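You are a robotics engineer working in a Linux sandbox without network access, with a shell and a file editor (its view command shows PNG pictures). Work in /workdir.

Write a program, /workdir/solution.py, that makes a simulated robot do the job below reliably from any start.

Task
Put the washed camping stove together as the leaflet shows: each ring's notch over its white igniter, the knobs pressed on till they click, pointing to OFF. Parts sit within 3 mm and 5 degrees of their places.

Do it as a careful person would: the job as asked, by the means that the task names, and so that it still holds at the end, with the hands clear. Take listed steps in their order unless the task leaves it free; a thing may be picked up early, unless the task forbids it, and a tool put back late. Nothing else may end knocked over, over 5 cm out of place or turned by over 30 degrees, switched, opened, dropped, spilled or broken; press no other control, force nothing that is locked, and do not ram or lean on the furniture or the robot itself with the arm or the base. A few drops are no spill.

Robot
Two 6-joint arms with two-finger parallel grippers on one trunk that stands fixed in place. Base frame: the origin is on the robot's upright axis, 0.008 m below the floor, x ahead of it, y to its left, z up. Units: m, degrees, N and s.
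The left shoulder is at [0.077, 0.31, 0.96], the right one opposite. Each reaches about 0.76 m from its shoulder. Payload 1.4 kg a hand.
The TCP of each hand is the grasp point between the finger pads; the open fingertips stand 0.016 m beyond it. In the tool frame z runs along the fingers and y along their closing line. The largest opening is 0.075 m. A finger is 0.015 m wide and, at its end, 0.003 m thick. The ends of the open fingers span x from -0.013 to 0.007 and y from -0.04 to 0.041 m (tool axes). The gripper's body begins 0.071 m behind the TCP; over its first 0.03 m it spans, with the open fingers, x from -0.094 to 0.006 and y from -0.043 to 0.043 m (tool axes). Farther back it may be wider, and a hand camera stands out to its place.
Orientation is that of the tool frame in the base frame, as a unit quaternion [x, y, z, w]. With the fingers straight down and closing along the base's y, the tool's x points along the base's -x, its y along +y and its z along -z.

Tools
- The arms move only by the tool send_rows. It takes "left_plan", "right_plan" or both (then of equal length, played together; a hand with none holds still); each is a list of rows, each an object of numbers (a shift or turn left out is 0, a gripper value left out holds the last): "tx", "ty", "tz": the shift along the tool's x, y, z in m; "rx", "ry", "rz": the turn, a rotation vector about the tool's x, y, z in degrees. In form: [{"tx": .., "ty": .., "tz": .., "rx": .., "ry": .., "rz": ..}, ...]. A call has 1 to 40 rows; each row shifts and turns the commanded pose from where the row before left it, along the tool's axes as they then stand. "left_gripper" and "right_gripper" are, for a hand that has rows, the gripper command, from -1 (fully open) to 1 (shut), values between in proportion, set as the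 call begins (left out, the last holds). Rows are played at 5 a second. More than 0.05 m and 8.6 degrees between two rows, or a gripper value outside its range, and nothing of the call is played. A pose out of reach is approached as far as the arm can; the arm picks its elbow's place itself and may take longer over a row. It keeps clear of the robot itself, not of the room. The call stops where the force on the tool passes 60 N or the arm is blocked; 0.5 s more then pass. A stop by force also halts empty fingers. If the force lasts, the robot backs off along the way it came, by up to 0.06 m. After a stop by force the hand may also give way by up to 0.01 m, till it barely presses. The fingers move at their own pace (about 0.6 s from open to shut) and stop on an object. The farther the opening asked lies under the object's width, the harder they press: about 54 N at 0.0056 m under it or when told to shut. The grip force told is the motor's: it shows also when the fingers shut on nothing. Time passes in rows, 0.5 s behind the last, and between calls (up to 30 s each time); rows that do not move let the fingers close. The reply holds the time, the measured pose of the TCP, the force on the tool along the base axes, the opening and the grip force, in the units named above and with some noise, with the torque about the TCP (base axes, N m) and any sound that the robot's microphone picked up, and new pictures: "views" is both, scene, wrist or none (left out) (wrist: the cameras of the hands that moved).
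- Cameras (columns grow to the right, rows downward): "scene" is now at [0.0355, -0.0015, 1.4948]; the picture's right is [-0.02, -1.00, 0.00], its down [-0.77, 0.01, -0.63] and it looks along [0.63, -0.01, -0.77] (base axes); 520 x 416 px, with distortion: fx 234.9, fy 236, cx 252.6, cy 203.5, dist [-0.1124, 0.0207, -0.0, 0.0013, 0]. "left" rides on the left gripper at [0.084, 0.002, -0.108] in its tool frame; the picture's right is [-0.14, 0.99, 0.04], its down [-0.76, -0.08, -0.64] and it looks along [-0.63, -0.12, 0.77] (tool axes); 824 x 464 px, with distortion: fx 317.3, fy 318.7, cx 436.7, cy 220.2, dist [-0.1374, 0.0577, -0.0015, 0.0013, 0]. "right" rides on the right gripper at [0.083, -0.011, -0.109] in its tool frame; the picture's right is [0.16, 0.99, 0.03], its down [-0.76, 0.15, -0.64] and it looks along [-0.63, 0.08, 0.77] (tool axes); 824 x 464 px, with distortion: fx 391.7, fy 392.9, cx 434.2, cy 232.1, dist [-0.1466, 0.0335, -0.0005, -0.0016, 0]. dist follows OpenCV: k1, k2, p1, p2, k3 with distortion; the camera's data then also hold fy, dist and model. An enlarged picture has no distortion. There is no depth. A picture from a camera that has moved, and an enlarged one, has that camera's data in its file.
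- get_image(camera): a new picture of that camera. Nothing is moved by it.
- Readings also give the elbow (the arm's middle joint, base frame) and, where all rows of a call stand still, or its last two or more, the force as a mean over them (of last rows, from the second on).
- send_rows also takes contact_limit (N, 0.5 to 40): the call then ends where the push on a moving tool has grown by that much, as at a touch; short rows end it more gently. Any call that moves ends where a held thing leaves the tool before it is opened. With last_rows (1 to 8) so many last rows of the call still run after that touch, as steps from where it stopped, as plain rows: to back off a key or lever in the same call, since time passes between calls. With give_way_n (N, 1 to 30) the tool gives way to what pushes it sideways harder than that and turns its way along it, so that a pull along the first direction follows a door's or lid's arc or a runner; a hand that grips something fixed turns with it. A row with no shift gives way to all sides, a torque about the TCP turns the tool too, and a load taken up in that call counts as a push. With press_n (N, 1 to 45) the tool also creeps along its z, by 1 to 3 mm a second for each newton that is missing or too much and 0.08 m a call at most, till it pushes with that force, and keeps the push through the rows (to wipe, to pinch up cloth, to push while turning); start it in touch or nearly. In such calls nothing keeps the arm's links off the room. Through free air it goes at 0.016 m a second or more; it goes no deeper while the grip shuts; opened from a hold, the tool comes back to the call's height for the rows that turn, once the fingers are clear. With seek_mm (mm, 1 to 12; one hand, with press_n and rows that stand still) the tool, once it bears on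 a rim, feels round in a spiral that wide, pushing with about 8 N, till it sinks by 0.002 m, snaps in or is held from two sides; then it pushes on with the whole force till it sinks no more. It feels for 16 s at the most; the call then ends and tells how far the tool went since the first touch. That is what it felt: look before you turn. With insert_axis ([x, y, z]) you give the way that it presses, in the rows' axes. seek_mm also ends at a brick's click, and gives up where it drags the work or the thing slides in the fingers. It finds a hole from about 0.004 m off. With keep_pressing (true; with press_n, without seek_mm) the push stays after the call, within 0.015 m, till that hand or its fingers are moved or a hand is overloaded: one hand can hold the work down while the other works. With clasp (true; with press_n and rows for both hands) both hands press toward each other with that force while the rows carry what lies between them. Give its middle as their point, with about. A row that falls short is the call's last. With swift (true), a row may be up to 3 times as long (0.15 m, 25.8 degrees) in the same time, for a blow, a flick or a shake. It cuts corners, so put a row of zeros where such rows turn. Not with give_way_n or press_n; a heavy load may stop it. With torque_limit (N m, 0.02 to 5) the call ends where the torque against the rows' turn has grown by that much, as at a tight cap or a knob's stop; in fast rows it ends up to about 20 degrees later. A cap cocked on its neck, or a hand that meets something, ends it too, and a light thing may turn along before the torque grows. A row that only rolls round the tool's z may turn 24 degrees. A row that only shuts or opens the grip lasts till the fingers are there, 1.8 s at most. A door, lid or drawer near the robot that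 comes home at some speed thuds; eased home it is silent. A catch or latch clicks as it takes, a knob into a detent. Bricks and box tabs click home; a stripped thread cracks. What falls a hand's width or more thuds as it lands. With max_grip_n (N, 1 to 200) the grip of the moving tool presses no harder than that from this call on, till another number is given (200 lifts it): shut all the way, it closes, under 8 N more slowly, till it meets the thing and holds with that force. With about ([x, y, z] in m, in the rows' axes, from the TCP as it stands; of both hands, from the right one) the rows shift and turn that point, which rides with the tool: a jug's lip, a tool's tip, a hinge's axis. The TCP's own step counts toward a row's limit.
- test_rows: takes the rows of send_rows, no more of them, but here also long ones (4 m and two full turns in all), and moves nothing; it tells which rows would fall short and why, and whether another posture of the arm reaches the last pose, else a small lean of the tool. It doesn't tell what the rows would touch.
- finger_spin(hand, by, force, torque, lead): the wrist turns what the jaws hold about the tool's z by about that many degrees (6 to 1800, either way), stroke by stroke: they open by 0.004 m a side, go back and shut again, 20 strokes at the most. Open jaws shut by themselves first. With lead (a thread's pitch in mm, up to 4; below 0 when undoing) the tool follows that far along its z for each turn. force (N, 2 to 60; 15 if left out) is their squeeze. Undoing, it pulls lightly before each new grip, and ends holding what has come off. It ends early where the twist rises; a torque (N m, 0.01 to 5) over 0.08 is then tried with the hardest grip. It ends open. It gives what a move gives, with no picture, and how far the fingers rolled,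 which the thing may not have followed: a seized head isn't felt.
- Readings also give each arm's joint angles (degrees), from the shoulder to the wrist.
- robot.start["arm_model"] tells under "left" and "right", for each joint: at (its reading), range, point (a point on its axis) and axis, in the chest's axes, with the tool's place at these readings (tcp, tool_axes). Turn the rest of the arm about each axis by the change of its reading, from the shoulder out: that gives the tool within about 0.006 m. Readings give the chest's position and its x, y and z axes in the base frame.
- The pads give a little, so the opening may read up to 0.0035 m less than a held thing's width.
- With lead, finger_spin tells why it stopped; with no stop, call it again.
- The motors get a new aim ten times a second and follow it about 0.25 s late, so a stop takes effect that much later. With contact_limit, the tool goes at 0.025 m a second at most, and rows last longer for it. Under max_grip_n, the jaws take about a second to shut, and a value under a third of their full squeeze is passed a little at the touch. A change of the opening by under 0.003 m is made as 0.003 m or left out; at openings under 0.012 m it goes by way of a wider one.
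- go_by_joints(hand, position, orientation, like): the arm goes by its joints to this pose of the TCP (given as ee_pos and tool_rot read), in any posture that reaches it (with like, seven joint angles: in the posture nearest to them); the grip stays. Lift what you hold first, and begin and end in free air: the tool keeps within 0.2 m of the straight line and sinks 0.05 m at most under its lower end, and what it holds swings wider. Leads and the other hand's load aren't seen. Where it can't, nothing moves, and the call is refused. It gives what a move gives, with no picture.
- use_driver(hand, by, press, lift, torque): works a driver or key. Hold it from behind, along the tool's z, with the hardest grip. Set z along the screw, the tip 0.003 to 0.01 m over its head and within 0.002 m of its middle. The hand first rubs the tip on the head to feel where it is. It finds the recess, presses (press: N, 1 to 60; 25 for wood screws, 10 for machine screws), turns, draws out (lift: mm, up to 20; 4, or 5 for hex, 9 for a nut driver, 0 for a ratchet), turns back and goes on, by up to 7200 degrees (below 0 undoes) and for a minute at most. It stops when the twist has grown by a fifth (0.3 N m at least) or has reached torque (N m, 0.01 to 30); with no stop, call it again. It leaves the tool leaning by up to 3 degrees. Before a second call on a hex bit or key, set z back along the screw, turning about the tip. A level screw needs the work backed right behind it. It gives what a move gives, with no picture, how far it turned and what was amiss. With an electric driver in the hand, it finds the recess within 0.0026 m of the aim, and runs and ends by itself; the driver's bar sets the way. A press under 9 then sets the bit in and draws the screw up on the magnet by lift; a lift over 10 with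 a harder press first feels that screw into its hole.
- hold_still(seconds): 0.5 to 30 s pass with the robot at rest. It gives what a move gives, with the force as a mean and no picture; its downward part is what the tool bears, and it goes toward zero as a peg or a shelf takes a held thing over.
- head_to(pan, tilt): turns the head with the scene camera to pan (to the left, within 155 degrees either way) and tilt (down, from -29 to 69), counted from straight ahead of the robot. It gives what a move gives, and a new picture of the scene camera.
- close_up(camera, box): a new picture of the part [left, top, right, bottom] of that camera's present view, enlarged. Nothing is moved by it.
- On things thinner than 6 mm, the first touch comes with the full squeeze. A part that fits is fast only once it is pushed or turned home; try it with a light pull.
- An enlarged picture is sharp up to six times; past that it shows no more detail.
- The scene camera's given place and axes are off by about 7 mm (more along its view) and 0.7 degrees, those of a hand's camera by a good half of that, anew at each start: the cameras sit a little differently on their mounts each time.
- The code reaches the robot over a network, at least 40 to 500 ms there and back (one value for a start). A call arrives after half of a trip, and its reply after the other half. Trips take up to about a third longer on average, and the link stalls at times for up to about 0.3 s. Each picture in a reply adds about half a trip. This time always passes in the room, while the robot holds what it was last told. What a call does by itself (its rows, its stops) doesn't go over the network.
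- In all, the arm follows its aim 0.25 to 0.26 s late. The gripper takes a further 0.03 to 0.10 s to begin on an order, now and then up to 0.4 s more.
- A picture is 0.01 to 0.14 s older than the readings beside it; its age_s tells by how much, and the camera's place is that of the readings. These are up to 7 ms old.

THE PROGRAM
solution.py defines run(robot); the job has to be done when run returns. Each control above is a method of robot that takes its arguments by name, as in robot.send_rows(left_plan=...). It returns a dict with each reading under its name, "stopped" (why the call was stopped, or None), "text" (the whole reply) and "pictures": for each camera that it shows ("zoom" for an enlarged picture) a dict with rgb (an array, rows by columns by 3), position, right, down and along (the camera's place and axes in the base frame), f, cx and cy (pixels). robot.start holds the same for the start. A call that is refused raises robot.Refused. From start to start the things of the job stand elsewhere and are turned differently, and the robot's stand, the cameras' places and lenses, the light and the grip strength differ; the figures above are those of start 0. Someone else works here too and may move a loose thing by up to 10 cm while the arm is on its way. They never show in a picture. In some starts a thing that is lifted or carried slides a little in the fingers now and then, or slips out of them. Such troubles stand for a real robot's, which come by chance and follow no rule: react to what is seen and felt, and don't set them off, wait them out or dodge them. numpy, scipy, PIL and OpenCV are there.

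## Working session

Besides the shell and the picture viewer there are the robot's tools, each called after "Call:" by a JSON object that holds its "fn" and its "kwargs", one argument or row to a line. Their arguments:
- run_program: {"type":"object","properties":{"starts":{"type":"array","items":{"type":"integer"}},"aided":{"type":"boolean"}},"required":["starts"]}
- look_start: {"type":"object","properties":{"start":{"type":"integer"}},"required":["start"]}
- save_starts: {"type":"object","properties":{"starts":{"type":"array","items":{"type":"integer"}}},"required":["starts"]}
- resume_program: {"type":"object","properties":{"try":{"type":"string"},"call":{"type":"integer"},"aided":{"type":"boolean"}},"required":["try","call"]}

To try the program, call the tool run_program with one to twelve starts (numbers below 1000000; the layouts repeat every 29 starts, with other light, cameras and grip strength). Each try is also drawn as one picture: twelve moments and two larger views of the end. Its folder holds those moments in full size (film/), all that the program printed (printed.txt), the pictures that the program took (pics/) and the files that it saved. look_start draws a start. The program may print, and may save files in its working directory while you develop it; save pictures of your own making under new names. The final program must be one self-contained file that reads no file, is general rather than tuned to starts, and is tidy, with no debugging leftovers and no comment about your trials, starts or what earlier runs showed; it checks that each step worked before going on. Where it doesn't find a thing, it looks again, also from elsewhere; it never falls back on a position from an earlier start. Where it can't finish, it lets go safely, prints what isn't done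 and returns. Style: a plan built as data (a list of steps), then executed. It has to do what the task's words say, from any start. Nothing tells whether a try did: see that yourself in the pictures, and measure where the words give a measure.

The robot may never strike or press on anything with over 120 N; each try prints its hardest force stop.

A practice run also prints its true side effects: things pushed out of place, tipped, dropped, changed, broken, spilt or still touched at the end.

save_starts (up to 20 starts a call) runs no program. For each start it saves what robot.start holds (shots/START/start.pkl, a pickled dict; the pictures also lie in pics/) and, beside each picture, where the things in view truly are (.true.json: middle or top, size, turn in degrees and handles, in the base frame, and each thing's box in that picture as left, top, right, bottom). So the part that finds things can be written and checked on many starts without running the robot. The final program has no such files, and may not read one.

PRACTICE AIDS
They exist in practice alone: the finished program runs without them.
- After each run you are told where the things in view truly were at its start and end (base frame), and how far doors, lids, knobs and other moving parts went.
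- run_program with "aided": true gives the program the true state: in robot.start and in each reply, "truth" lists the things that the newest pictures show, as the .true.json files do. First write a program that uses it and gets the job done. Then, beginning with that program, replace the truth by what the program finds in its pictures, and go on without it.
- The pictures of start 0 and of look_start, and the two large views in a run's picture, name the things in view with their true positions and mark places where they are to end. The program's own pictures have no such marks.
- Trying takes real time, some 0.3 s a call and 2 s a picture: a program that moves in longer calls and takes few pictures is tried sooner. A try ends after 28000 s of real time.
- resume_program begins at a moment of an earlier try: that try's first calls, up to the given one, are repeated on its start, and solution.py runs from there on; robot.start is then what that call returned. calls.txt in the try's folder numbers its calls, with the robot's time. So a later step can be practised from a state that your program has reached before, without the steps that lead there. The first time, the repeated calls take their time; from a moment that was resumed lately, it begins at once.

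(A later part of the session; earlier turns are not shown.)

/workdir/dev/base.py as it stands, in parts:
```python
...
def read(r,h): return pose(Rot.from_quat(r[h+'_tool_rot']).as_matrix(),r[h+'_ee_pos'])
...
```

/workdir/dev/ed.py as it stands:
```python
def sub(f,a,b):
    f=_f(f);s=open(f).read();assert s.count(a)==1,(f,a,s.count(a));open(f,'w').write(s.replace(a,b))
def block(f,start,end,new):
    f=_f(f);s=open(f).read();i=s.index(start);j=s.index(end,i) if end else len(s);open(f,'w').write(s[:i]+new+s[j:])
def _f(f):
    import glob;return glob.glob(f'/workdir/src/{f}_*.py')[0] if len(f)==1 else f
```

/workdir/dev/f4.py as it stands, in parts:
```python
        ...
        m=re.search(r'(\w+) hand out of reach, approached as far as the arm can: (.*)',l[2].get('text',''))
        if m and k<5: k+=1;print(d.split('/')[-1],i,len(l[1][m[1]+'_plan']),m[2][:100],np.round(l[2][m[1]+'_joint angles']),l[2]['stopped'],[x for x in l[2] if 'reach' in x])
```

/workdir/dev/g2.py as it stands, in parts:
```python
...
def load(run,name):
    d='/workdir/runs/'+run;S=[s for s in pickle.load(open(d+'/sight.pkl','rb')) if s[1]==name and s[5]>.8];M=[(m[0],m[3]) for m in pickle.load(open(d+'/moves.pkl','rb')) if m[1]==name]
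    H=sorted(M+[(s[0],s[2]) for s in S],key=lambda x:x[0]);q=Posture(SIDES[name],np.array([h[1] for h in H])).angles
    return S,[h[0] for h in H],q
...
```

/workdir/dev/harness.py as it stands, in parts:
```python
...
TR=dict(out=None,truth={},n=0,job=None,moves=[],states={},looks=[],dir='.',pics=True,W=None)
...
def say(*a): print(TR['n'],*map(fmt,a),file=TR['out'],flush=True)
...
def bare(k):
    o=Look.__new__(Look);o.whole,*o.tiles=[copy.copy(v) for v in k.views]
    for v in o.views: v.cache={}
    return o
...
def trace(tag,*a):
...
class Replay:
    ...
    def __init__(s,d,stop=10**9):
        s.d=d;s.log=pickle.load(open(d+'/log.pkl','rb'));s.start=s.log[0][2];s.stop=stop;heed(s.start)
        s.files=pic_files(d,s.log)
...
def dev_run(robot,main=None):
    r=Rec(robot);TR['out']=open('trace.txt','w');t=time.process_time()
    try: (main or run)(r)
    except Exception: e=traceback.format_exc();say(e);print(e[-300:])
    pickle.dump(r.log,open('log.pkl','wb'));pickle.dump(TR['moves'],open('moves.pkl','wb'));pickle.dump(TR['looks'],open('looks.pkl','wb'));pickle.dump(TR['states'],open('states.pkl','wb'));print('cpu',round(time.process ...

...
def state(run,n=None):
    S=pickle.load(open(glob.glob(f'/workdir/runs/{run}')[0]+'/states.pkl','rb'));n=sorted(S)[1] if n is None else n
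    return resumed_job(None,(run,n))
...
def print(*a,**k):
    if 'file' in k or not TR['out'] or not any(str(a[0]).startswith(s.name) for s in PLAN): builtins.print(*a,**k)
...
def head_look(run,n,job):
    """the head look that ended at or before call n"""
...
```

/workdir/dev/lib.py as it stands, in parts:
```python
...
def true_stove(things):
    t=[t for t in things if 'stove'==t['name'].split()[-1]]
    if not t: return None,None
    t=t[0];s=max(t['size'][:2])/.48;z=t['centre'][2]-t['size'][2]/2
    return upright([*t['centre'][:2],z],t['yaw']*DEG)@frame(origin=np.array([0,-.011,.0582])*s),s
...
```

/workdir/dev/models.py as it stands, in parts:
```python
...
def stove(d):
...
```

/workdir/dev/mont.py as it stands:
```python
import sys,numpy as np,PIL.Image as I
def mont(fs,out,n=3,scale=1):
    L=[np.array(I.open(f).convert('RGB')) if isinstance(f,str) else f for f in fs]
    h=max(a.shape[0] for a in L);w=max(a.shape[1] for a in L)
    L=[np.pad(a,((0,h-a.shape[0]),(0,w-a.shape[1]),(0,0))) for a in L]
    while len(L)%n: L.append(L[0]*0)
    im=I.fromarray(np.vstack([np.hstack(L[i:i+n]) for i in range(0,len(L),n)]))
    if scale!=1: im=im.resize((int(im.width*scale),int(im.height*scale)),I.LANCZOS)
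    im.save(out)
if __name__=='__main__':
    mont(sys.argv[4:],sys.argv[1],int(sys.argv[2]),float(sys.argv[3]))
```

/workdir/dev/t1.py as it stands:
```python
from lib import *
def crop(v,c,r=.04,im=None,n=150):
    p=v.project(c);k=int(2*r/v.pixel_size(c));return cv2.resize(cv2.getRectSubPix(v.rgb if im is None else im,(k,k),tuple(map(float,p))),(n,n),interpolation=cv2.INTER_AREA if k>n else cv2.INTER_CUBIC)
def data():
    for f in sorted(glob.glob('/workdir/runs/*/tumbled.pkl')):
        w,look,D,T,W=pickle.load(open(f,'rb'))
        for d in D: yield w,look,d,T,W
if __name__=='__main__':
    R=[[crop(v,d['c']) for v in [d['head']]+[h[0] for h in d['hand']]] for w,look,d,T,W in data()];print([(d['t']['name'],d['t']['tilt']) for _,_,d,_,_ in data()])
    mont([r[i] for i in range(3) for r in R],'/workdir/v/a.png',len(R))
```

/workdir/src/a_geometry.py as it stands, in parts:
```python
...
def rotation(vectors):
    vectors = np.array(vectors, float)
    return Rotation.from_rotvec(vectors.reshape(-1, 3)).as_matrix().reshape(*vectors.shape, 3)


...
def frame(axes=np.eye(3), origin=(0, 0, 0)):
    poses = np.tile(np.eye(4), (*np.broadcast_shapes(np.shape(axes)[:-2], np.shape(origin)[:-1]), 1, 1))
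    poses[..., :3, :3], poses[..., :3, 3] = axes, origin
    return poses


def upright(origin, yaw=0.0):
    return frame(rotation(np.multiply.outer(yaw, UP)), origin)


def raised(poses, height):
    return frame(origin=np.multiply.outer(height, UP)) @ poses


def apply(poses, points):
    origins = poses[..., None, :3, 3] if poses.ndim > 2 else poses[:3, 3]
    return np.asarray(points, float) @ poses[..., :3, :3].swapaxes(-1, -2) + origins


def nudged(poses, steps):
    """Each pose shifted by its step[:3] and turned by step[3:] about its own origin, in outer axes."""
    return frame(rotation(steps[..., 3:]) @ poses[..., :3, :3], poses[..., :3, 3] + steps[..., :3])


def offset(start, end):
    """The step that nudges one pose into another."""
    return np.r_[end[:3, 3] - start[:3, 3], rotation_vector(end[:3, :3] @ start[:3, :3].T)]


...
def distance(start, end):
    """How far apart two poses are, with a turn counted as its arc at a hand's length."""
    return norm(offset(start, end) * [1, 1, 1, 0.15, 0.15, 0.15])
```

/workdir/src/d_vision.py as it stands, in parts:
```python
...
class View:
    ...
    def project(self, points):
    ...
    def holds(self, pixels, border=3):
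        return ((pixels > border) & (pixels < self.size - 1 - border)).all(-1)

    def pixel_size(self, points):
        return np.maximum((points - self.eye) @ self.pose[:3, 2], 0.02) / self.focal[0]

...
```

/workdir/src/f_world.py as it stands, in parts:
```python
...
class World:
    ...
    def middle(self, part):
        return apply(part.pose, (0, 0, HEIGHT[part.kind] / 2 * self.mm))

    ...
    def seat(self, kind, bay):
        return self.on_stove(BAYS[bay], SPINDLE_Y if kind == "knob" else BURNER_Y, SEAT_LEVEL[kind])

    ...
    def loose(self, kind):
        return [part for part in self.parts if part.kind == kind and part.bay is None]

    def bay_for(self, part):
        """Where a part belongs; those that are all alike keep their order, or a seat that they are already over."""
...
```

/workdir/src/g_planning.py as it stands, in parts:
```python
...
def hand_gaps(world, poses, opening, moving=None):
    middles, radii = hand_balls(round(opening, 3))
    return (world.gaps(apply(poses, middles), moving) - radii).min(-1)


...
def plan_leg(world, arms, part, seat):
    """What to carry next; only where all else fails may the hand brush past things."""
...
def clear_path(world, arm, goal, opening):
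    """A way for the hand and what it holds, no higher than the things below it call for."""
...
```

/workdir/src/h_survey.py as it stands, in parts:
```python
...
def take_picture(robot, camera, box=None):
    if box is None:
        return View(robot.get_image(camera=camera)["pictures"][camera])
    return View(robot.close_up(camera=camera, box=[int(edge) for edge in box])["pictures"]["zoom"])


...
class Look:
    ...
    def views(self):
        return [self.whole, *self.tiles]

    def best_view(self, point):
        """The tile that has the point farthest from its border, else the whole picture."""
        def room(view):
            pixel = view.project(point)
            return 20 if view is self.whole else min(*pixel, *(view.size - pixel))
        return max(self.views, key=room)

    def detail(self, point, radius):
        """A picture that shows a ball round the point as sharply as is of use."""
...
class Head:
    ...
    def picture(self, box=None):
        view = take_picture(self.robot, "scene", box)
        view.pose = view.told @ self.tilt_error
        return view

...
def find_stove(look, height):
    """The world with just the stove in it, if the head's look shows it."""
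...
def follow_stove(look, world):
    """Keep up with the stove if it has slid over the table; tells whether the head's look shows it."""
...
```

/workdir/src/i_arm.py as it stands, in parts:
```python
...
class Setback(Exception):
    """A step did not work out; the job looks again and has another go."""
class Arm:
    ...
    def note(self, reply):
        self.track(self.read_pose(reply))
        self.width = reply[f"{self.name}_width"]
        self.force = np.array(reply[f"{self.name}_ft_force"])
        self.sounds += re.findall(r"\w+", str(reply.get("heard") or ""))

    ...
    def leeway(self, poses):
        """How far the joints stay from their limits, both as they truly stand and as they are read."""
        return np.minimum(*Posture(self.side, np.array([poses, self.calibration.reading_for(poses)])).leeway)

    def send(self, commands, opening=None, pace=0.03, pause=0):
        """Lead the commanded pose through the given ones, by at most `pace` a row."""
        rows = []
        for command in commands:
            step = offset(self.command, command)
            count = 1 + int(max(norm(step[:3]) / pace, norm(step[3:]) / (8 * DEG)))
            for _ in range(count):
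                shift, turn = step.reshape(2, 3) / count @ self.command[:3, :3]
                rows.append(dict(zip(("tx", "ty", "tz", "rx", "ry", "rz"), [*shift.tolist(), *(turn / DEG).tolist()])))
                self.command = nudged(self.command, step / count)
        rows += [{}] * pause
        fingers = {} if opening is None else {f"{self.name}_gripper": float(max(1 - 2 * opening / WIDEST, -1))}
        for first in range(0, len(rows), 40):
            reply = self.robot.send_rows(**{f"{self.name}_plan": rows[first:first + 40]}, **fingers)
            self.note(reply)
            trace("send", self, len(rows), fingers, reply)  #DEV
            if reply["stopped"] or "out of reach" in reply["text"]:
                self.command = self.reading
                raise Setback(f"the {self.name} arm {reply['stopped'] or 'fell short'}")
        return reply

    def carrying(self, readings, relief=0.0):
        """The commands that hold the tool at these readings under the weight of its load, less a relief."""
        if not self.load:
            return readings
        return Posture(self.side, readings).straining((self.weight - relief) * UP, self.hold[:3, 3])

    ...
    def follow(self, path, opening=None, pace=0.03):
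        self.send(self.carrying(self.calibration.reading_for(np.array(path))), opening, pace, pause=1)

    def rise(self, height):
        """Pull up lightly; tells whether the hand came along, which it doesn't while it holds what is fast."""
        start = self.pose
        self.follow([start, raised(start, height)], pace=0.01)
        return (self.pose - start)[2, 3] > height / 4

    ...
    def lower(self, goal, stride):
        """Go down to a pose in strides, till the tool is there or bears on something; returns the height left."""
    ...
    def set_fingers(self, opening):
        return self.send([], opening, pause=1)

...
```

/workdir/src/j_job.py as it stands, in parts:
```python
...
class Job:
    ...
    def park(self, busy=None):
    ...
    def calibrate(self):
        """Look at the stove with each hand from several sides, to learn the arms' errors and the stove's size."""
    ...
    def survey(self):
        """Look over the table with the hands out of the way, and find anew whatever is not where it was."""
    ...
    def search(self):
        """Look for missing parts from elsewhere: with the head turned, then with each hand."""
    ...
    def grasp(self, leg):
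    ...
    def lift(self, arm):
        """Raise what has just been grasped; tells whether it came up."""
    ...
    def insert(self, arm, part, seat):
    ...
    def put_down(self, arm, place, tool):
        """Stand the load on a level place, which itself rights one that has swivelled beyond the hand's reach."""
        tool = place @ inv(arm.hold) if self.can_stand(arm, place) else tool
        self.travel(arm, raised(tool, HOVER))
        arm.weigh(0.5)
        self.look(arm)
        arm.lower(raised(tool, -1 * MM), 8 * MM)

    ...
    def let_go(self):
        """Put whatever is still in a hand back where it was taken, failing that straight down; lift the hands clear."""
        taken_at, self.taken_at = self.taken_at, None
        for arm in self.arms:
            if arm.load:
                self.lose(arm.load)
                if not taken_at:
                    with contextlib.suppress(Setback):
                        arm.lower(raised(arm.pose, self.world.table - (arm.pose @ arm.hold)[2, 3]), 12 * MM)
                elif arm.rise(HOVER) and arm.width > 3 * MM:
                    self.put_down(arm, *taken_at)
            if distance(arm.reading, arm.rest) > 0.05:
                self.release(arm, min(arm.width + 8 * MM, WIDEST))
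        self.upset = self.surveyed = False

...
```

```bash
cd /workdir; cat > dev/ev.sh <<'EOF'
#!/bin/bash
for d in /workdir/runs/$1*; do echo "== $(basename $d)"; grep -E "^[0-9]+ (SETBACK|missing \[.+\]|  : .* tilt ([0-9]{2,3}|[0-9]+/[0-9]{2,3})|turn .* -?[3-9]\.[0-9]*$|seated.*False|Trace)" $d/trace.txt | sed -E 's/truth-est//;s/; the commanded.*//;s/ +/ /g;s/SETBACK //;s/ None//;s/ yaw [-0-9.]+//;s/stopped in row [0-9]+ \(\w+ hand\)//' | awk '{k=substr($0,index($0," "),28)} s[k]++<3' | cut -c1-${2:-110} | head -${3:-30}; done
EOF
dev/ev.sh 041
```

```text
== 041_start22
53 the large ring is not where it was
244 INJECTED large ring
258 : large ring [ 0.43 -0.03 0.77] [15.9 16.5 32.9] tilt 130/179.4
305 : large ring [0.38 0.01 0.77] [-1.5 2.1 -0.1] tilt 90/89.8
473 INJECTED small cap
506 INJECTED medium cap
916 INJECTED knob
== 041_start23
68 INJECTED medium ring
86 missing ['medium ring']
105 INJECTED small ring
122 : medium ring [0.67 0.63 0.77] [ -22.9 -691. 48. ] tilt 170/52.2
122 : small ring [ 0.42 -0.14 0.76] [ 3.3 -2.3 -0.7] tilt 48/31.1
162 : medium ring [0.68 0.72 0.77] [ -36.3 -779.9 47.3] tilt 170/52.1
162 the medium ring can't be brought to its place
172 : medium ring [0.68 0.7 0.77] [ -33.2 -757.9 47.8] tilt 170/52.3
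172 the medium ring can't be brought to its place
183 : medium ring [0.66 0.62 0.77] [ -21.7 -685.5 47.7] tilt 170/52.1
183 the medium ring can't be brought to its place
193 : medium ring [ 0.55 -0.76 0.78] [ -5.4 369.3 -8.9] tilt 0/90.0
204 : medium ring [ 0.26 -0.13 0.77] [90.5 16.6 -7.5] tilt 0/69.3
223 INJECTED large ring
238 : medium ring [0.66 0.62 0.77] [ -20.6 -678.9 47.8] tilt 170/52.3
292 : medium ring [ 0.6 -0.24 0.81] [-32. 13.2 -3.4] tilt 0/46.9
305 the fingers have not closed squarely on the medium ring
317 : medium ring [ 0.6 -0.23 0.81] [-33.3 4.1 -3.5] tilt 0/46.9
367 : medium ring [ 0.6 -0.24 0.81] [-31.7 14.7 -3.5] tilt 0/46.9
369 the medium ring is not where it was
382 : medium ring [ 0.6 -0.24 0.81] [-32.3 12.2 -3.2] tilt 0/46.9
394 the fingers have not closed squarely on the medium ring
407 : medium ring [ 0.6 -0.23 0.81] [-33.5 2.6 -3.5] tilt 0/46.9
409 the medium ring is not where it was
433 the fingers have not closed squarely on the medium ring
446 : medium ring [ 0.6 -0.23 0.81] [-33.3 5.5 -3.3] tilt 0/46.9
== 041_start26
70 INJECTED medium ring
87 : medium ring [ 0.55 -0.47 0.76] [-88.2 276.9 -13.1] tilt 0/123.3
89 the medium ring is not where it was
105 : medium ring [ 0.58 -0.58 0.73] [-126.7 404.1 -4.5] tilt 0/49.1
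113 the fingers have not closed squarely on the medium ring
128 missing ['medium ring']
147 INJECTED small ring
165 : small ring [0.45 0.07 0.74] [ 0.6 -0. 1.4] tilt 90/89.6
165 missing ['medium ring']
206 missing ['medium ring']
225 INJECTED large ring
340 : medium ring [0.67 0.05 0.81] [ -7.4 1. -30.9] tilt 0/44.8
342 the medium ring is not where it was
357 : medium ring [0.67 0.05 0.81] [ -7. -2.9 -31. ] tilt 0/44.8
359 the medium ring is not where it was
373 : medium ring [0.67 0.05 0.81] [ -7.2 -2.8 -30.8] tilt 0/44.8
381 the fingers have not closed squarely on the medium ring
457 : medium ring [0.66 0.2 0.81] [ -8.8 0.4 -29.8] tilt 0/44.9
465 the fingers have not closed squarely on the medium ring
480 : medium ring [0.66 0.2 0.81] [ -8.8 0.4 -29.8] tilt 0/44.9
504 : medium ring [0.66 0.2 0.81] [ -8.8 0.3 -29.8] tilt 0/44.9
== 041_start28
70 INJECTED medium ring
84 : medium ring [0.52 0.16 0.79] [-0.7 -2.5 -0.5] tilt 60/58.2
136 INJECTED small ring
152 : small ring [0.55 0.81 0.74] [ 99.9 -797. 50.8] tilt 47/53.1
152 the small ring can't be brought to its place
164 missing ['small ring']
184 INJECTED large ring
199 : small ring [ 0.55 -0.36 0.73] [-8. 39.2 -3.7] tilt 0/51.3
201 the small ring is not where it was
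216 : small ring [ 0.53 -0.35 0.76] [ 9.5 31. -26.8] tilt 0/51.3
225 the fingers have not closed squarely on the small ring
241 : small ring [0.55 0.81 0.74] [ 99.8 -797.5 50.8] tilt 47/53.0
241 the small ring can't be brought to its place
253 : small ring [ 0.26 -0.15 0.74] [176.1 121.7 53.7] tilt 0/70.8
262 the fingers have not closed squarely on the small ring
278 missing ['small ring']
329 missing ['small ring']
382 : small ring [ 0.62 -0.13 0.79] [-41.8 29.9 -1.7] tilt 0/48.2
384 the small ring is not where it was
396 : small ring [ 0.62 -0.13 0.79] [-41.9 30.3 -1.6] tilt 0/48.2
398 the small ring is not where it was
410 : small ring [ 0.62 -0.14 0.79] [-41.8 31.5 -1.6] tilt 0/48.2
424 : small ring [ 0.62 -0.13 0.79] [-41.8 30.6 -1.6] tilt 0/48.2
440 : small ring [0.55 0.78 0.74] [ 39.2 -573.5 49.3] tilt 0/53.2
440 the small ring can't be brought to its place
```

```bash
cd /workdir/dev && cat > t12.py <<'EOF'
from t1 import *
import lib,re
def cases(pats=('040','041')):
    for d in sorted(sum([glob.glob(f'/workdir/runs/{p}*') for p in pats],[])):
        run=os.path.basename(d);T=open(d+'/trace.txt').read();L=pickle.load(open(d+'/log.pkl','rb'))
        for m in re.finditer(r'(?m)^(\d+) SETBACK INJECTED',T):
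            n=int(m[1]);j=state(run,n);p=j.arms[0].load or j.arms[1].load;w=j.world
            q=min([q for q in w.parts if str(q)==str(p)],key=lambda q:distance(q.pose,p.pose));w.parts=[x for x in w.parts if x is not q and not x.is_tumbled]
            k=next(i for i in range(n,len(L)) if L[i][0]=='get_image' and L[i][1]['camera']=='scene')
            look=head_look(run,k,j);before=head_look(run,n,j);tr=L[k][2]['truth'];W=TR['W']
            C=[(t,apply(w.stove@inv(W),t['centre'])) for t in tr if t['name'].split()[-1]==p.kind and (not p.size or t['name'].startswith(p.size))]
            if not C: continue
            t,c=max(C,key=lambda x:min([norm(x[1]-w.middle(o)) for o in w.parts if o.kind==p.kind]+[9]))
            yield f'{run[:3]}/{run[9:]}/{n}',w,p,look,before,t,c
if __name__=='__main__':
  ims=[[],[],[]]
  for name,w,p,look,before,t,c in cases():
    if p.kind!='ring' or t['tilt']<10: continue
    print(name,p,t['tilt'],(apply(inv(w.stove),c)/w.mm).round())
    V=[v for v in look.details if v.holds(v.project(c),40)];a=look.best_view(c);b=before.views[look.views.index(a)]
    D=np.clip(128+2*(a.rgb.astype(float)-b.rgb),0,255).astype(np.uint8)
    ims[0].append(crop(V[0] if V else a,c,.05,n=150));ims[1].append(crop(a,c,.05,im=D,n=150))
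  print(t)
  mont(ims[0]+ims[1],'/workdir/v/a.png',len(ims[0]))
  cv2.imwrite('/workdir/v/b.png',np.hstack([np.clip(128+3*(a.rgb.astype(float)-b.rgb),0,255).astype(np.uint8) for a,b in zip(look.tiles,before.tiles)])[...,::-1])
EOF
python t12.py
```

```text
040/22/207 medium ring 180 [294. -52. -46.]
040/28/153 small ring 47 [107. -12.   8.]
040/28/287 large ring 170 [321.  18. -42.]
041/23/68 medium ring 170 [-33.  90.  10.]
041/23/105 small ring 48 [  85. -143.  -43.]
041/26/70 medium ring 90 [ 215. -131.  -34.]
041/26/147 small ring 90 [ 114. -175.  -38.]
041/28/70 medium ring 60 [-109.  -31.   14.]
041/28/136 small ring 47 [47. 88.  8.]
{'name': 'large burner ring', 'centre': [0.55, -0.305, 0.748], 'size': [0.055, 0.055, 0.025], 'yaw': -31.0, 'tilt': 0, 'foot_top_z': [0.736, 0.761]}
```

View /workdir/v/a.png

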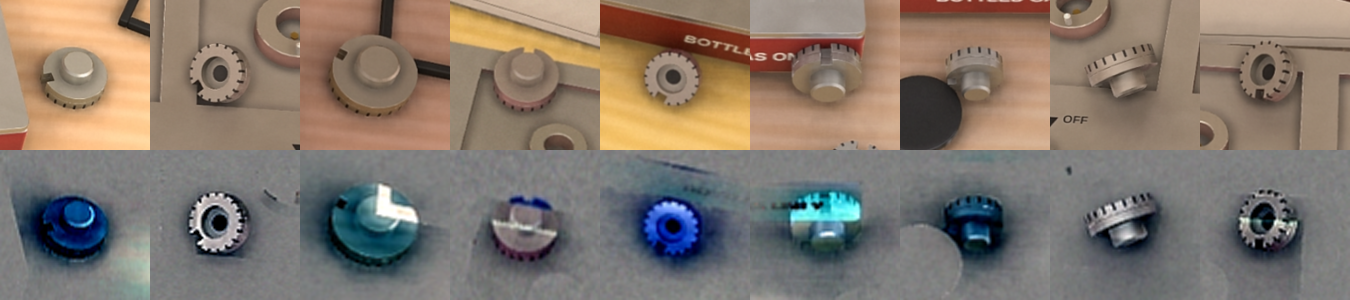

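View /workdir/v/b.png

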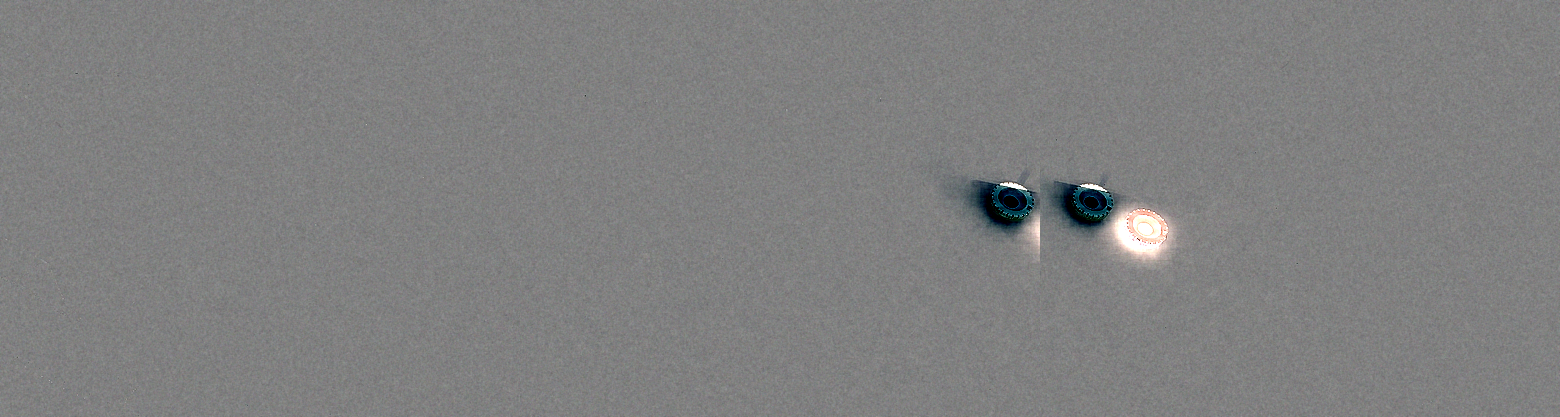

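```bash
cd /workdir/dev && cat > x3.py <<'EOF'
from lib import *
import lib
def main(robot):
    TR['pics']=False
    rng=np.random.default_rng(int(robot.start['pictures']['scene']['f']*1000));j=Job(robot);j.find_stove();j.calibrate();j.survey();w=j.world;D=[]
    before=j.tidy_look
    for p in [p for k in ('ring','knob','cap','support') for p in w.loose(k)]:
        try:
            leg=plan_leg(w,j.arms,p,w.seat(p.kind,w.bay_for(p)))
            if not leg or leg.part is not p: continue
            arm=leg.arm;j.grasp(leg);j.lift(arm)
            path=clear_path(w,arm,raised(leg.goal@leg.grip.pose,HOVER),arm.width);k=rng.integers(len(path)//4,4*len(path)//5+1)
            a=rng.uniform(70,130)*DEG*(p.kind!='support');roll=rng.uniform(-1,1)*(p.kind!='support')
            for h in np.arange(0,.13,.01):
                q=[raised(path[k],h)@frame(rotation((0,-a*b,0))@rotation((0,0,roll*b))) for b in np.linspace(0,1,10)]
                q=list(itertools.takewhile(lambda x:arm.leeway(x)>3*DEG and hand_gaps(w,x,.075,p)>.02,q))
                if len(q)==10: break
            arm.follow([*path[:k+1],*q]);arm.set_fingers(WIDEST if p.kind!='support' else .03);arm.load=None
            if q: arm.follow([raised(x,.01) for x in q[::-1]])
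        except Setback as e:
            say('SETBACK',e);j.let_go();j.park();before=j.head.look(j.aims[0],w.table);continue
        j.park();look=j.head.look(j.aims[0],w.table);j.head.picture();T=TR['truth'];follow_stove(look,w)
        W=true_stove(T)[0];W=TR['W'] if W is None else W
        C=[(t,apply(w.stove@inv(W),t['centre'])) for t in T if t['name'].split()[-1]==p.kind and t['name'].startswith(p.size)]
        w.parts.remove(p)
        if C:
            t,c=max(C,key=lambda x:min([norm(x[1]-w.middle(o)) for o in w.parts if o.kind==p.kind]+[9]))
            look.detail(c,2.1*p.radius*w.mm);b=bare(look);b.details=look.details
            for v in b.details: v.cache={}
            D.append((copy.deepcopy(w),copy.deepcopy(p),b,bare(before),t,c));p.pose=upright(c-UP*HEIGHT[p.kind]/2*w.mm,t['yaw']*DEG);w.parts.append(p)
        before=look
        pickle.dump(D,open('drops.pkl','wb'))
    print([(d[1].kind[0],d[4]['tilt']) for d in D])
EOF
cat > ../solution.py <<'EOF'
import sys; sys.path.insert(0,'/workdir/dev')
import lib,x3
def run(robot): lib.dev_run(robot,x3.main)
EOF
df -h /workdir | tail -1
```

```text
/dev/vda        252G   12G   70G  15% /
```

Call:
{"fn": "run_program", "kwargs": {
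  "starts": [2,7,11,13,14,18,25],
  "aided": true
}}

```text
start 2: the program ran to its end; ended at 571 s after 318 calls; force stops 0; side effects: cs lid small was dropped, not set down; cs lid large was dropped, not set down; cs lid medium was dropped, not set down; cs support was dropped, not set down; picture: runs/042_start2/film.png
truly, at the start (base frame, m): medium burner ring middle [0.414, -0.066, 0.745], turned 67.0 degrees; medium burner cap middle [0.393, 0.188, 0.737], turned 2.0 degrees; pan support middle [0.442, 0.634, 0.756], turned -179.0 degrees; small burner ring middle [0.429, -0.163, 0.745], turned 171.0 degrees; small burner cap middle [0.458, -0.312, 0.737], turned 43.0 degrees; pan support middle [0.66, 0.648, 0.756], turned 26.0 degrees; large burner ring middle [0.521, -0.162, 0.745], turned 20.0 degrees; large burner cap middle [0.397, 0.304, 0.737], turned -139.0 degrees; pan support middle [0.695, -0.12, 0.756], turned -71.0 degrees; stove knob middle [0.434, 0.499, 0.745], turned -21.0 degrees; stove knob middle [0.409, 0.09, 0.745], turned -85.0 degrees; stove knob middle [0.652, -0.249, 0.745], turned 137.0 degrees; camping stove middle [0.608, 0.206, 0.772], turned -87.0 degrees
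truly, at the end (base frame, m): medium burner ring middle [0.421, -0.091, 0.749], turned 122.0 degrees; medium burner cap middle [0.613, 0.257, 0.794], turned 34.0 degrees; pan support middle [0.58, 0.595, 0.76], turned 156.0 degrees; small burner ring middle [0.581, 0.0, 0.803], turned -119.0 degrees; small burner cap middle [0.507, -0.262, 0.737], turned -148.0 degrees; pan support middle [0.691, 0.727, 0.756], turned 25.0 degrees; large burner ring middle [0.438, -0.183, 0.745], turned 19.0 degrees; large burner cap middle [0.537, 0.178, 0.799], turned -179.0 degrees; pan support middle [0.729, -0.15, 0.756], turned -90.0 degrees; stove knob middle [0.478, 0.412, 0.807], turned -68.0 degrees; stove knob middle [0.438, 0.212, 0.745], turned 16.0 degrees; stove knob middle [0.698, -0.143, 0.745], turned 164.0 degrees
[('r', 49), ('r', 43), ('k', 0), ('k', 180), ('k', 115), ('c', 0), ('c', 0), ('c', 0), ('s', 4), ('s', 0)]
cpu 45

start 7: the program ran to its end; ended at 438 s after 265 calls; force stops 0; side effects: cs knob on the floor; cs ring medium was dropped, not set down; cs ring large was dropped, not set down; cs lid medium was dropped, not set down; picture: runs/042_start7/film.png
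truly, at the start (base frame, m): medium burner ring middle [0.474, -0.177, 0.744], turned -82.0 degrees; medium burner cap middle [0.393, 0.1, 0.736], turned -90.0 degrees; pan support middle [0.44, 0.554, 0.754], turned -70.0 degrees; small burner ring middle [0.341, 0.378, 0.744], turned -124.0 degrees; small burner cap middle [0.438, -0.091, 0.736], turned -174.0 degrees; pan support middle [0.614, 0.503, 0.754], turned -18.0 degrees; large burner ring middle [0.356, 0.198, 0.744], turned 22.0 degrees; large burner cap middle [0.352, 0.295, 0.736], turned -99.0 degrees; pan support middle [0.712, -0.181, 0.754], turned 128.0 degrees; stove knob middle [0.414, -0.152, 0.744], turned -111.0 degrees; stove knob middle [0.54, -0.381, 0.744], turned 143.0 degrees; stove knob middle [0.397, -0.001, 0.744], turned 37.0 degrees; camping stove middle [0.593, 0.154, 0.77], turned -82.0 degrees
truly, at the end (base frame, m): medium burner ring middle [0.606, -0.047, 0.803], turned -99.0 degrees; medium burner cap middle [0.389, 0.121, 0.736], turned -102.0 degrees; pan support middle [0.44, 0.554, 0.754], turned -70.0 degrees; small burner ring middle [0.403, 0.427, 0.744], turned -124.0 degrees; small burner cap middle [0.585, 0.128, 0.792], turned -141.0 degrees; pan support middle [0.614, 0.503, 0.754], turned -18.0 degrees; large burner ring middle [0.343, 0.271, 0.744], turned -91.0 degrees; large burner cap middle [0.338, 0.169, 0.736], turned -55.0 degrees; pan support middle [0.712, -0.181, 0.754], turned 128.0 degrees; stove knob middle [0.481, 0.006, 0.805], turned -95.0 degrees; stove knob middle [0.419, -0.049, 0.749], turned -95.0 degrees; camping stove middle [0.593, 0.154, 0.77], turned -82.0 degrees; stove leaflet middle [0.86, 0.271, 0.868], turned -80.0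 degrees
ray(path))), opening, pace, pause=1)
    ~~~~~~~~~^^^^^^^^^^^^^^^^^^^^^^^^^^^^^^^^^^^^^^^^^^^^^^^^^^^^^^^^^^^^^^^^^^^^^^^^^^^^^^^^^^^^^
  File "/workdir/src/i_arm.py", line 71, in send
    raise Setback(f"the {self.name} arm {reply['stopped'] or 'fell short'}")
lib.Setback: the right arm fell short

cpu 46

start 11: the program ran to its end; ended at 496 s after 352 calls; force stops 0; side effects: cs knob on the floor; cs support is still touched; cs ring small was dropped, not set down; cs support was dropped, not set down; cs ring large was dropped, not set down; cs lid large was dropped, not set down; picture: runs/042_start11/film.png
truly, at the start (base frame, m): medium burner ring middle [0.339, -0.281, 0.756], turned 146.0 degrees; medium burner cap middle [0.368, -0.132, 0.748], turned 100.0 degrees; pan support middle [0.475, 0.317, 0.767], turned -15.0 degrees; small burner ring middle [0.464, -0.395, 0.756], turned -72.0 degrees; small burner cap middle [0.421, 0.128, 0.748], turned -163.0 degrees; pan support middle [0.749, 0.28, 0.767], turned -16.0 degrees; large burner ring middle [0.52, 0.466, 0.756], turned 158.0 degrees; large burner cap middle [0.347, -0.385, 0.748], turned -100.0 degrees; pan support middle [0.62, -0.426, 0.767], turned 117.0 degrees; stove knob middle [0.43, -0.342, 0.756], turned -61.0 degrees; stove knob middle [0.351, -0.033, 0.756], turned -121.0 degrees; stove knob middle [0.366, -0.559, 0.756], turned 6.0 degrees; camping stove middle [0.578, -0.047, 0.783], turned -98.0 degrees
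truly, at the end (base frame, m): medium burner ring middle [0.551, -0.038, 0.812], turned -138.0 degrees; medium burner cap middle [0.62, 0.061, 0.805], turned 69.0 degrees; pan support middle [0.547, 0.323, 0.78], turned -14.0 degrees; small burner ring middle [0.405, -0.521, 0.758], turned -167.0 degrees; small burner cap middle [0.409, 0.112, 0.748], turned -38.0 degrees; pan support middle [0.761, 0.279, 0.971], turned -16.0 degrees; large burner ring middle [0.493, 0.276, 0.756], turned -8.0 degrees; large burner cap middle [0.469, -0.404, 0.748], turned 16.0 degrees; pan support middle [0.627, -0.444, 0.767], turned 111.0 degrees; stove knob middle [0.419, 0.022, 0.756], turned -112.0 degrees; stove knob middle [0.361, -0.585, 0.756], turned 17.0 degrees; camping stove middle [0.578, -0.047, 0.783], turned -98.0 degrees
rray(path))), opening, pace, pause=1)
    ~~~~~~~~~^^^^^^^^^^^^^^^^^^^^^^^^^^^^^^^^^^^^^^^^^^^^^^^^^^^^^^^^^^^^^^^^^^^^^^^^^^^^^^^^^^^^^
  File "/workdir/src/i_arm.py", line 71, in send
    raise Setback(f"the {self.name} arm {reply['stopped'] or 'fell short'}")
lib.Setback: the left arm fell short

cpu 40

start 13: the program ran to its end; ended at 600 s after 331 calls; force stops 0; side effects: cs lid small was dropped, not set down; cs support was dropped, not set down; cs support was dropped, not set down; picture: runs/042_start13/film.png
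truly, at the start (base frame, m): medium burner ring middle [0.369, -0.491, 0.758], turned 129.0 degrees; medium burner cap middle [0.385, -0.012, 0.75], turned -85.0 degrees; pan support middle [0.499, 0.402, 0.768], turned -15.0 degrees; small burner ring middle [0.45, 0.285, 0.758], turned -32.0 degrees; small burner cap middle [0.343, -0.152, 0.75], turned 154.0 degrees; pan support middle [0.771, 0.398, 0.768], turned -76.0 degrees; large burner ring middle [0.417, -0.318, 0.758], turned -119.0 degrees; large burner cap middle [0.437, 0.206, 0.75], turned -108.0 degrees; pan support middle [0.623, -0.319, 0.768], turned -129.0 degrees; stove knob middle [0.476, -0.384, 0.758], turned 173.0 degrees; stove knob middle [0.411, 0.056, 0.758], turned -156.0 degrees; stove knob middle [0.357, -0.249, 0.758], turned -84.0 degrees; camping stove middle [0.605, 0.036, 0.784], turned -95.0 degrees
truly, at the end (base frame, m): medium burner ring middle [0.377, -0.228, 0.761], turned 6.0 degrees; medium burner cap middle [0.578, 0.106, 0.81], turned -62.0 degrees; pan support middle [0.591, 0.481, 0.773], turned 71.0 degrees; small burner ring middle [0.627, 0.082, 0.814], turned -99.0 degrees; small burner cap middle [0.573, -0.167, 0.805], turned -122.0 degrees; pan support middle [0.691, 0.36, 0.768], turned -83.0 degrees; large burner ring middle [0.636, -0.177, 0.813], turned -74.0 degrees; large burner cap middle [0.595, -0.071, 0.808], turned -101.0 degrees; pan support middle [0.624, -0.335, 0.768], turned -125.0 degrees; stove knob middle [0.533, -0.239, 0.758], turned 163.0 degrees; stove knob middle [0.407, -0.055, 0.762], turned 52.0 degrees; stove knob middle [0.346, -0.245, 0.758], turned -64.0 degrees
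[('r', 48), ('r', 43), ('r', 37), ('k', 89), ('k', 0), ('c', 180), ('c', 0), ('c', 10), ('s', 0), ('s', 3), ('s', 0)]
cpu 44

start 14: the program ran to its end; ended at 643 s after 357 calls; force stops 0; side effects: cs knob on the floor; cs support was dropped, not set down; cs lid medium was dropped, not set down; cs lid large was dropped, not set down; cs lid small was dropped, not set down; picture: runs/042_start14/film.png
truly, at the start (base frame, m): medium burner ring middle [0.395, -0.05, 0.745], turned 134.0 degrees; medium burner cap middle [0.373, 0.027, 0.739], turned -62.0 degrees; pan support middle [0.391, 0.493, 0.755], turned 11.0 degrees; small burner ring middle [0.631, -0.379, 0.745], turned 0.0 degrees; small burner cap middle [0.343, 0.218, 0.739], turned -158.0 degrees; pan support middle [0.612, 0.599, 0.755], turned 162.0 degrees; large burner ring middle [0.517, -0.199, 0.745], turned 45.0 degrees; large burner cap middle [0.563, -0.314, 0.739], turned -106.0 degrees; pan support middle [0.698, -0.269, 0.755], turned 5.0 degrees; stove knob middle [0.295, 0.359, 0.745], turned -73.0 degrees; stove knob middle [0.354, 0.128, 0.745], turned 133.0 degrees; stove knob middle [0.455, -0.198, 0.745], turned 169.0 degrees; camping stove middle [0.555, 0.146, 0.77], turned -81.0 degrees
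truly, at the end (base frame, m): 
[('r', 48), ('r', 180), ('r', 169), ('k', 0), ('k', 0), ('k', 88), ('c', 0), ('c', 0), ('c', 159), ('s', 0), ('s', 0), ('s', 0)]
cpu 47

start 18: the program ran to its end; ended at 513 s after 318 calls; force stops 0; side effects: cs ring medium on the floor; cs lid large was dropped, not set down; cs support was dropped, not set down; cs lid medium was dropped, not set down; picture: runs/042_start18/film.png
truly, at the start (base frame, m): medium burner ring middle [0.534, -0.309, 0.76], turned -155.0 degrees; medium burner cap middle [0.342, 0.188, 0.753], turned -84.0 degrees; pan support middle [0.415, 0.482, 0.77], turned 23.0 degrees; small burner ring middle [0.347, 0.06, 0.76], turned 51.0 degrees; small burner cap middle [0.386, -0.035, 0.753], turned 128.0 degrees; pan support middle [0.685, 0.44, 0.77], turned -104.0 degrees; large burner ring middle [0.394, -0.116, 0.76], turned -172.0 degrees; large burner cap middle [0.423, -0.261, 0.753], turned 113.0 degrees; pan support middle [0.657, -0.308, 0.77], turned 24.0 degrees; stove knob middle [0.365, 0.293, 0.76], turned 153.0 degrees; stove knob middle [0.502, -0.423, 0.76], turned -51.0 degrees; stove knob middle [0.352, -0.171, 0.76], turned -168.0 degrees; camping stove middle [0.563, 0.081, 0.785], turned -87.0 degrees
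truly, at the end (base frame, m): medium burner cap middle [0.544, 0.276, 0.806], turned -107.0 degrees; pan support middle [0.415, 0.482, 0.77], turned 23.0 degrees; small burner ring middle [0.425, -0.136, 0.767], turned 175.0 degrees; small burner cap middle [0.359, 0.036, 0.753], turned -160.0 degrees; pan support middle [0.649, 0.334, 0.8], turned -127.0 degrees; large burner ring middle [0.386, -0.158, 0.76], turned 109.0 degrees; large burner cap middle [0.633, -0.207, 0.753], turned -33.0 degrees; pan support middle [0.656, -0.258, 0.783], turned 20.0 degrees; stove knob middle [0.43, 0.246, 0.818], turned -114.0 degrees; stove knob middle [0.556, -0.231, 0.76], turned -100.0 degrees; stove knob middle [0.33, -0.186, 0.76], turned 167.0 degrees
[('r', 49), ('r', 180), ('r', 180), ('k', 0), ('k', 0), ('c', 0), ('c', 62), ('c', 0), ('s', 30), ('s', 10)]
cpu 44

start 25: the program ran to its end; ended at 355 s after 222 calls; force stops 0; side effects: none; picture: runs/042_start25/film.png
truly, at the start (base frame, m): medium burner ring middle [0.304, 0.278, 0.751], turned 107.0 degrees; medium burner cap middle [0.371, -0.15, 0.744], turned 135.0 degrees; pan support middle [0.385, 0.615, 0.761], turned 179.0 degrees; small burner ring middle [0.347, -0.003, 0.751], turned 39.0 degrees; small burner cap middle [0.3, 0.374, 0.744], turned -79.0 degrees; pan support middle [0.639, 0.578, 0.761], turned 98.0 degrees; large burner ring middle [0.438, -0.302, 0.751], turned 88.0 degrees; large burner cap middle [0.328, 0.081, 0.744], turned -45.0 degrees; pan support middle [0.648, -0.145, 0.761], turned -27.0 degrees; stove knob middle [0.298, 0.434, 0.751], turned 113.0 degrees; stove knob middle [0.319, -0.109, 0.751], turned 71.0 degrees; stove knob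 middle [0.457, -0.081, 0.751], turned 104.0 degrees; camping stove middle [0.529, 0.23, 0.776], turned -86.0 degrees
truly, at the end (base frame, m): 
rray(path))), opening, pace, pause=1)
    ~~~~~~~~~^^^^^^^^^^^^^^^^^^^^^^^^^^^^^^^^^^^^^^^^^^^^^^^^^^^^^^^^^^^^^^^^^^^^^^^^^^^^^^^^^^^^^
  File "/workdir/src/i_arm.py", line 71, in send
    raise Setback(f"the {self.name} arm {reply['stopped'] or 'fell short'}")
lib.Setback: the left arm fell short

cpu 40
```

```bash
cd /workdir/dev && cat > f8.py <<'EOF'
from lib import *
for d in sorted(sum([glob.glob(f'/workdir/runs/{p}*') for p in sys.argv[1:]],[])):
    L=pickle.load(open(d+'/log.pkl','rb'))
    for i,(n,k,o) in enumerate(L):
        for l in o['text'].splitlines():
            if 'out of reach' in l:
                h=l.split()[0];print(d[-11:],i,len(k[h+'_plan']),l[l.index('can:')+4:][:125],np.round(o[h+'_ee_pos'],2),np.round(o[h+'_joint angles']).astype(int))
EOF
python f8.py 04; for s in 7 11 25; do grep -A14 Traceback ../runs/042_start$s/trace.txt | grep -o "in [a-z_]*$" | tr '\n' ' '; echo; done
```

```text
042_start11 351 14  row 5 (row 5: the arm is stretched; short by 0.005 m and 0.0 degrees) [0.71 0.29 0.92] [ -1  69   0  21  46  79 -12]
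042_start11 352 11  row 10 (row 10: the arm is stretched; short by 0.01 m and 0.0 degrees) [0.72 0.29 0.99] [ -1  63   0  21  41  79 -11]
042_start25 222 30  row 8 (row 8: joint 4 at its end (1 is at the shoulder); short by 0.02 m and 0.0 degrees) [0.36 0.3  1.  ] [-6 20  0 78 88 86 35]
/042_start7 264 1  row 1 (row 1: the arm is stretched; short by 0.0 m and 3.0 degrees) [0.45 0.21 0.84] [ 49  68   0  41  29  72 -13]
/042_start7 265 7  row 6 (row 6: the arm is stretched; short by 0.008 m and 0.0 degrees) [0.46 0.23 0.89] [ 49  74   0  16  43  72 -13]
in main in set_fingers in send in dev_run in main in let_go in rise in follow 
in main in follow in send in dev_run in main in let_go in rise in follow 
in dev_run in main in park in travel in follow 
```

```bash
cd /workdir/dev && cat > e.py <<'EOF'
from ed import *
block('i','    def send(self, commands','    def carrying(self','''    def send(self, commands, opening=None, pace=0.03, pause=0):
        """Lead the commanded pose through the given ones, by at most `pace` a row, as far as each is in reach."""
        rows, served = [], []
        for number, command in enumerate(commands, 1):
            step = offset(self.command, command)
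            count = 1 + int(max(norm(step[:3]) / pace, norm(step[3:]) / (8 * DEG)))
            served += [number] * count
            for _ in range(count):
                shift, turn = step.reshape(2, 3) / count @ self.command[:3, :3]
                rows.append(dict(zip(("tx", "ty", "tz", "rx", "ry", "rz"), [*shift.tolist(), *(turn / DEG).tolist()])))
                self.command = nudged(self.command, step / count)
        rows, served = rows + [{}] * pause, served + [len(commands)] * pause
        fingers = {} if opening is None else {f"{self.name}_gripper": float(max(1 - 2 * opening / WIDEST, -1))}
        for first in range(0, len(rows), 40):
            reply = self.robot.send_rows(**{f"{self.name}_plan": rows[first:first + 40]}, **fingers)
            self.note(reply)
            trace("send", self, len(rows), fingers, reply)  #DEV
            if reply["stopped"]:
                self.command = self.reading
                raise Setback(f"the {self.name} arm {reply['stopped']}")
            if short := re.search(r"out of reach.*?row (\\d+)", reply["text"]):
                self.command = self.reading
                return self.send(commands[served[first + int(short[1]) - 1]:], pace=pace)

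''')
sub('i','''        return self.send([], opening, pause=1)''','''        self.send([], opening, pause=1)''')
block('j','''                if not taken_at:
                    with''','''            if distance(arm.reading, arm.rest) > 0.05:
                self.release''','''                has_risen = arm.rise(HOVER)
                if arm.width > 3 * MM and has_risen and taken_at:
                    self.put_down(arm, *taken_at)
                elif arm.width > 3 * MM:
                    arm.lower(raised(arm.pose, self.world.table - (arm.pose @ arm.hold)[2, 3]), 12 * MM)
''')
EOF
python e.py; cat > t13.py <<'EOF'
from t12 import *
def drops():
    if os.path.exists('drops.pkl'): return pickle.load(open('drops.pkl','rb'))
    O=[]
    for name,w,p,look,before,t,c in cases(): del look.enlarged,before.enlarged;before.details=[];look.details=[v for v in look.details if v.holds(v.project(c),50)][:2];O.append((name,w,p,look,before,t,c))
    for f in sorted(glob.glob('/workdir/runs/042*/drops.pkl')):
        for i,d in enumerate(pickle.load(open(f,'rb'))): O.append((f'{f.split("start")[1][:-10]}/{i}',*d))
    pickle.dump(O,open('drops.pkl','wb'));return O
def fix(look):
    def detail(point,radius):
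        V=[v for v in look.details if v.holds(v.project(point),.55*radius/v.pixel_size(point))];return V[0] if V else look.best_view(point)
    look.detail=detail
def free(*looks):
    for k in looks:
        for v in k.views+getattr(k,'details',[]): v.cache={}
if __name__=='__main__':
    ims=[]
    for i,(name,w,p,look,before,t,c) in enumerate(drops()):
        fix(look)
        if t['tilt']>2 and name[0]!='0':
            im=crop(look.detail(c,.04),c,max(.04,p.radius*.0018),n=130).copy();cv2.putText(im,f"{i} {t['tilt']}",(2,12),0,.45,(0,0,255));ims.append(im)
    print(i,len(ims));mont(ims,'/workdir/v/a.png',10)
EOF
python t13.py
```

```text
83 37
```

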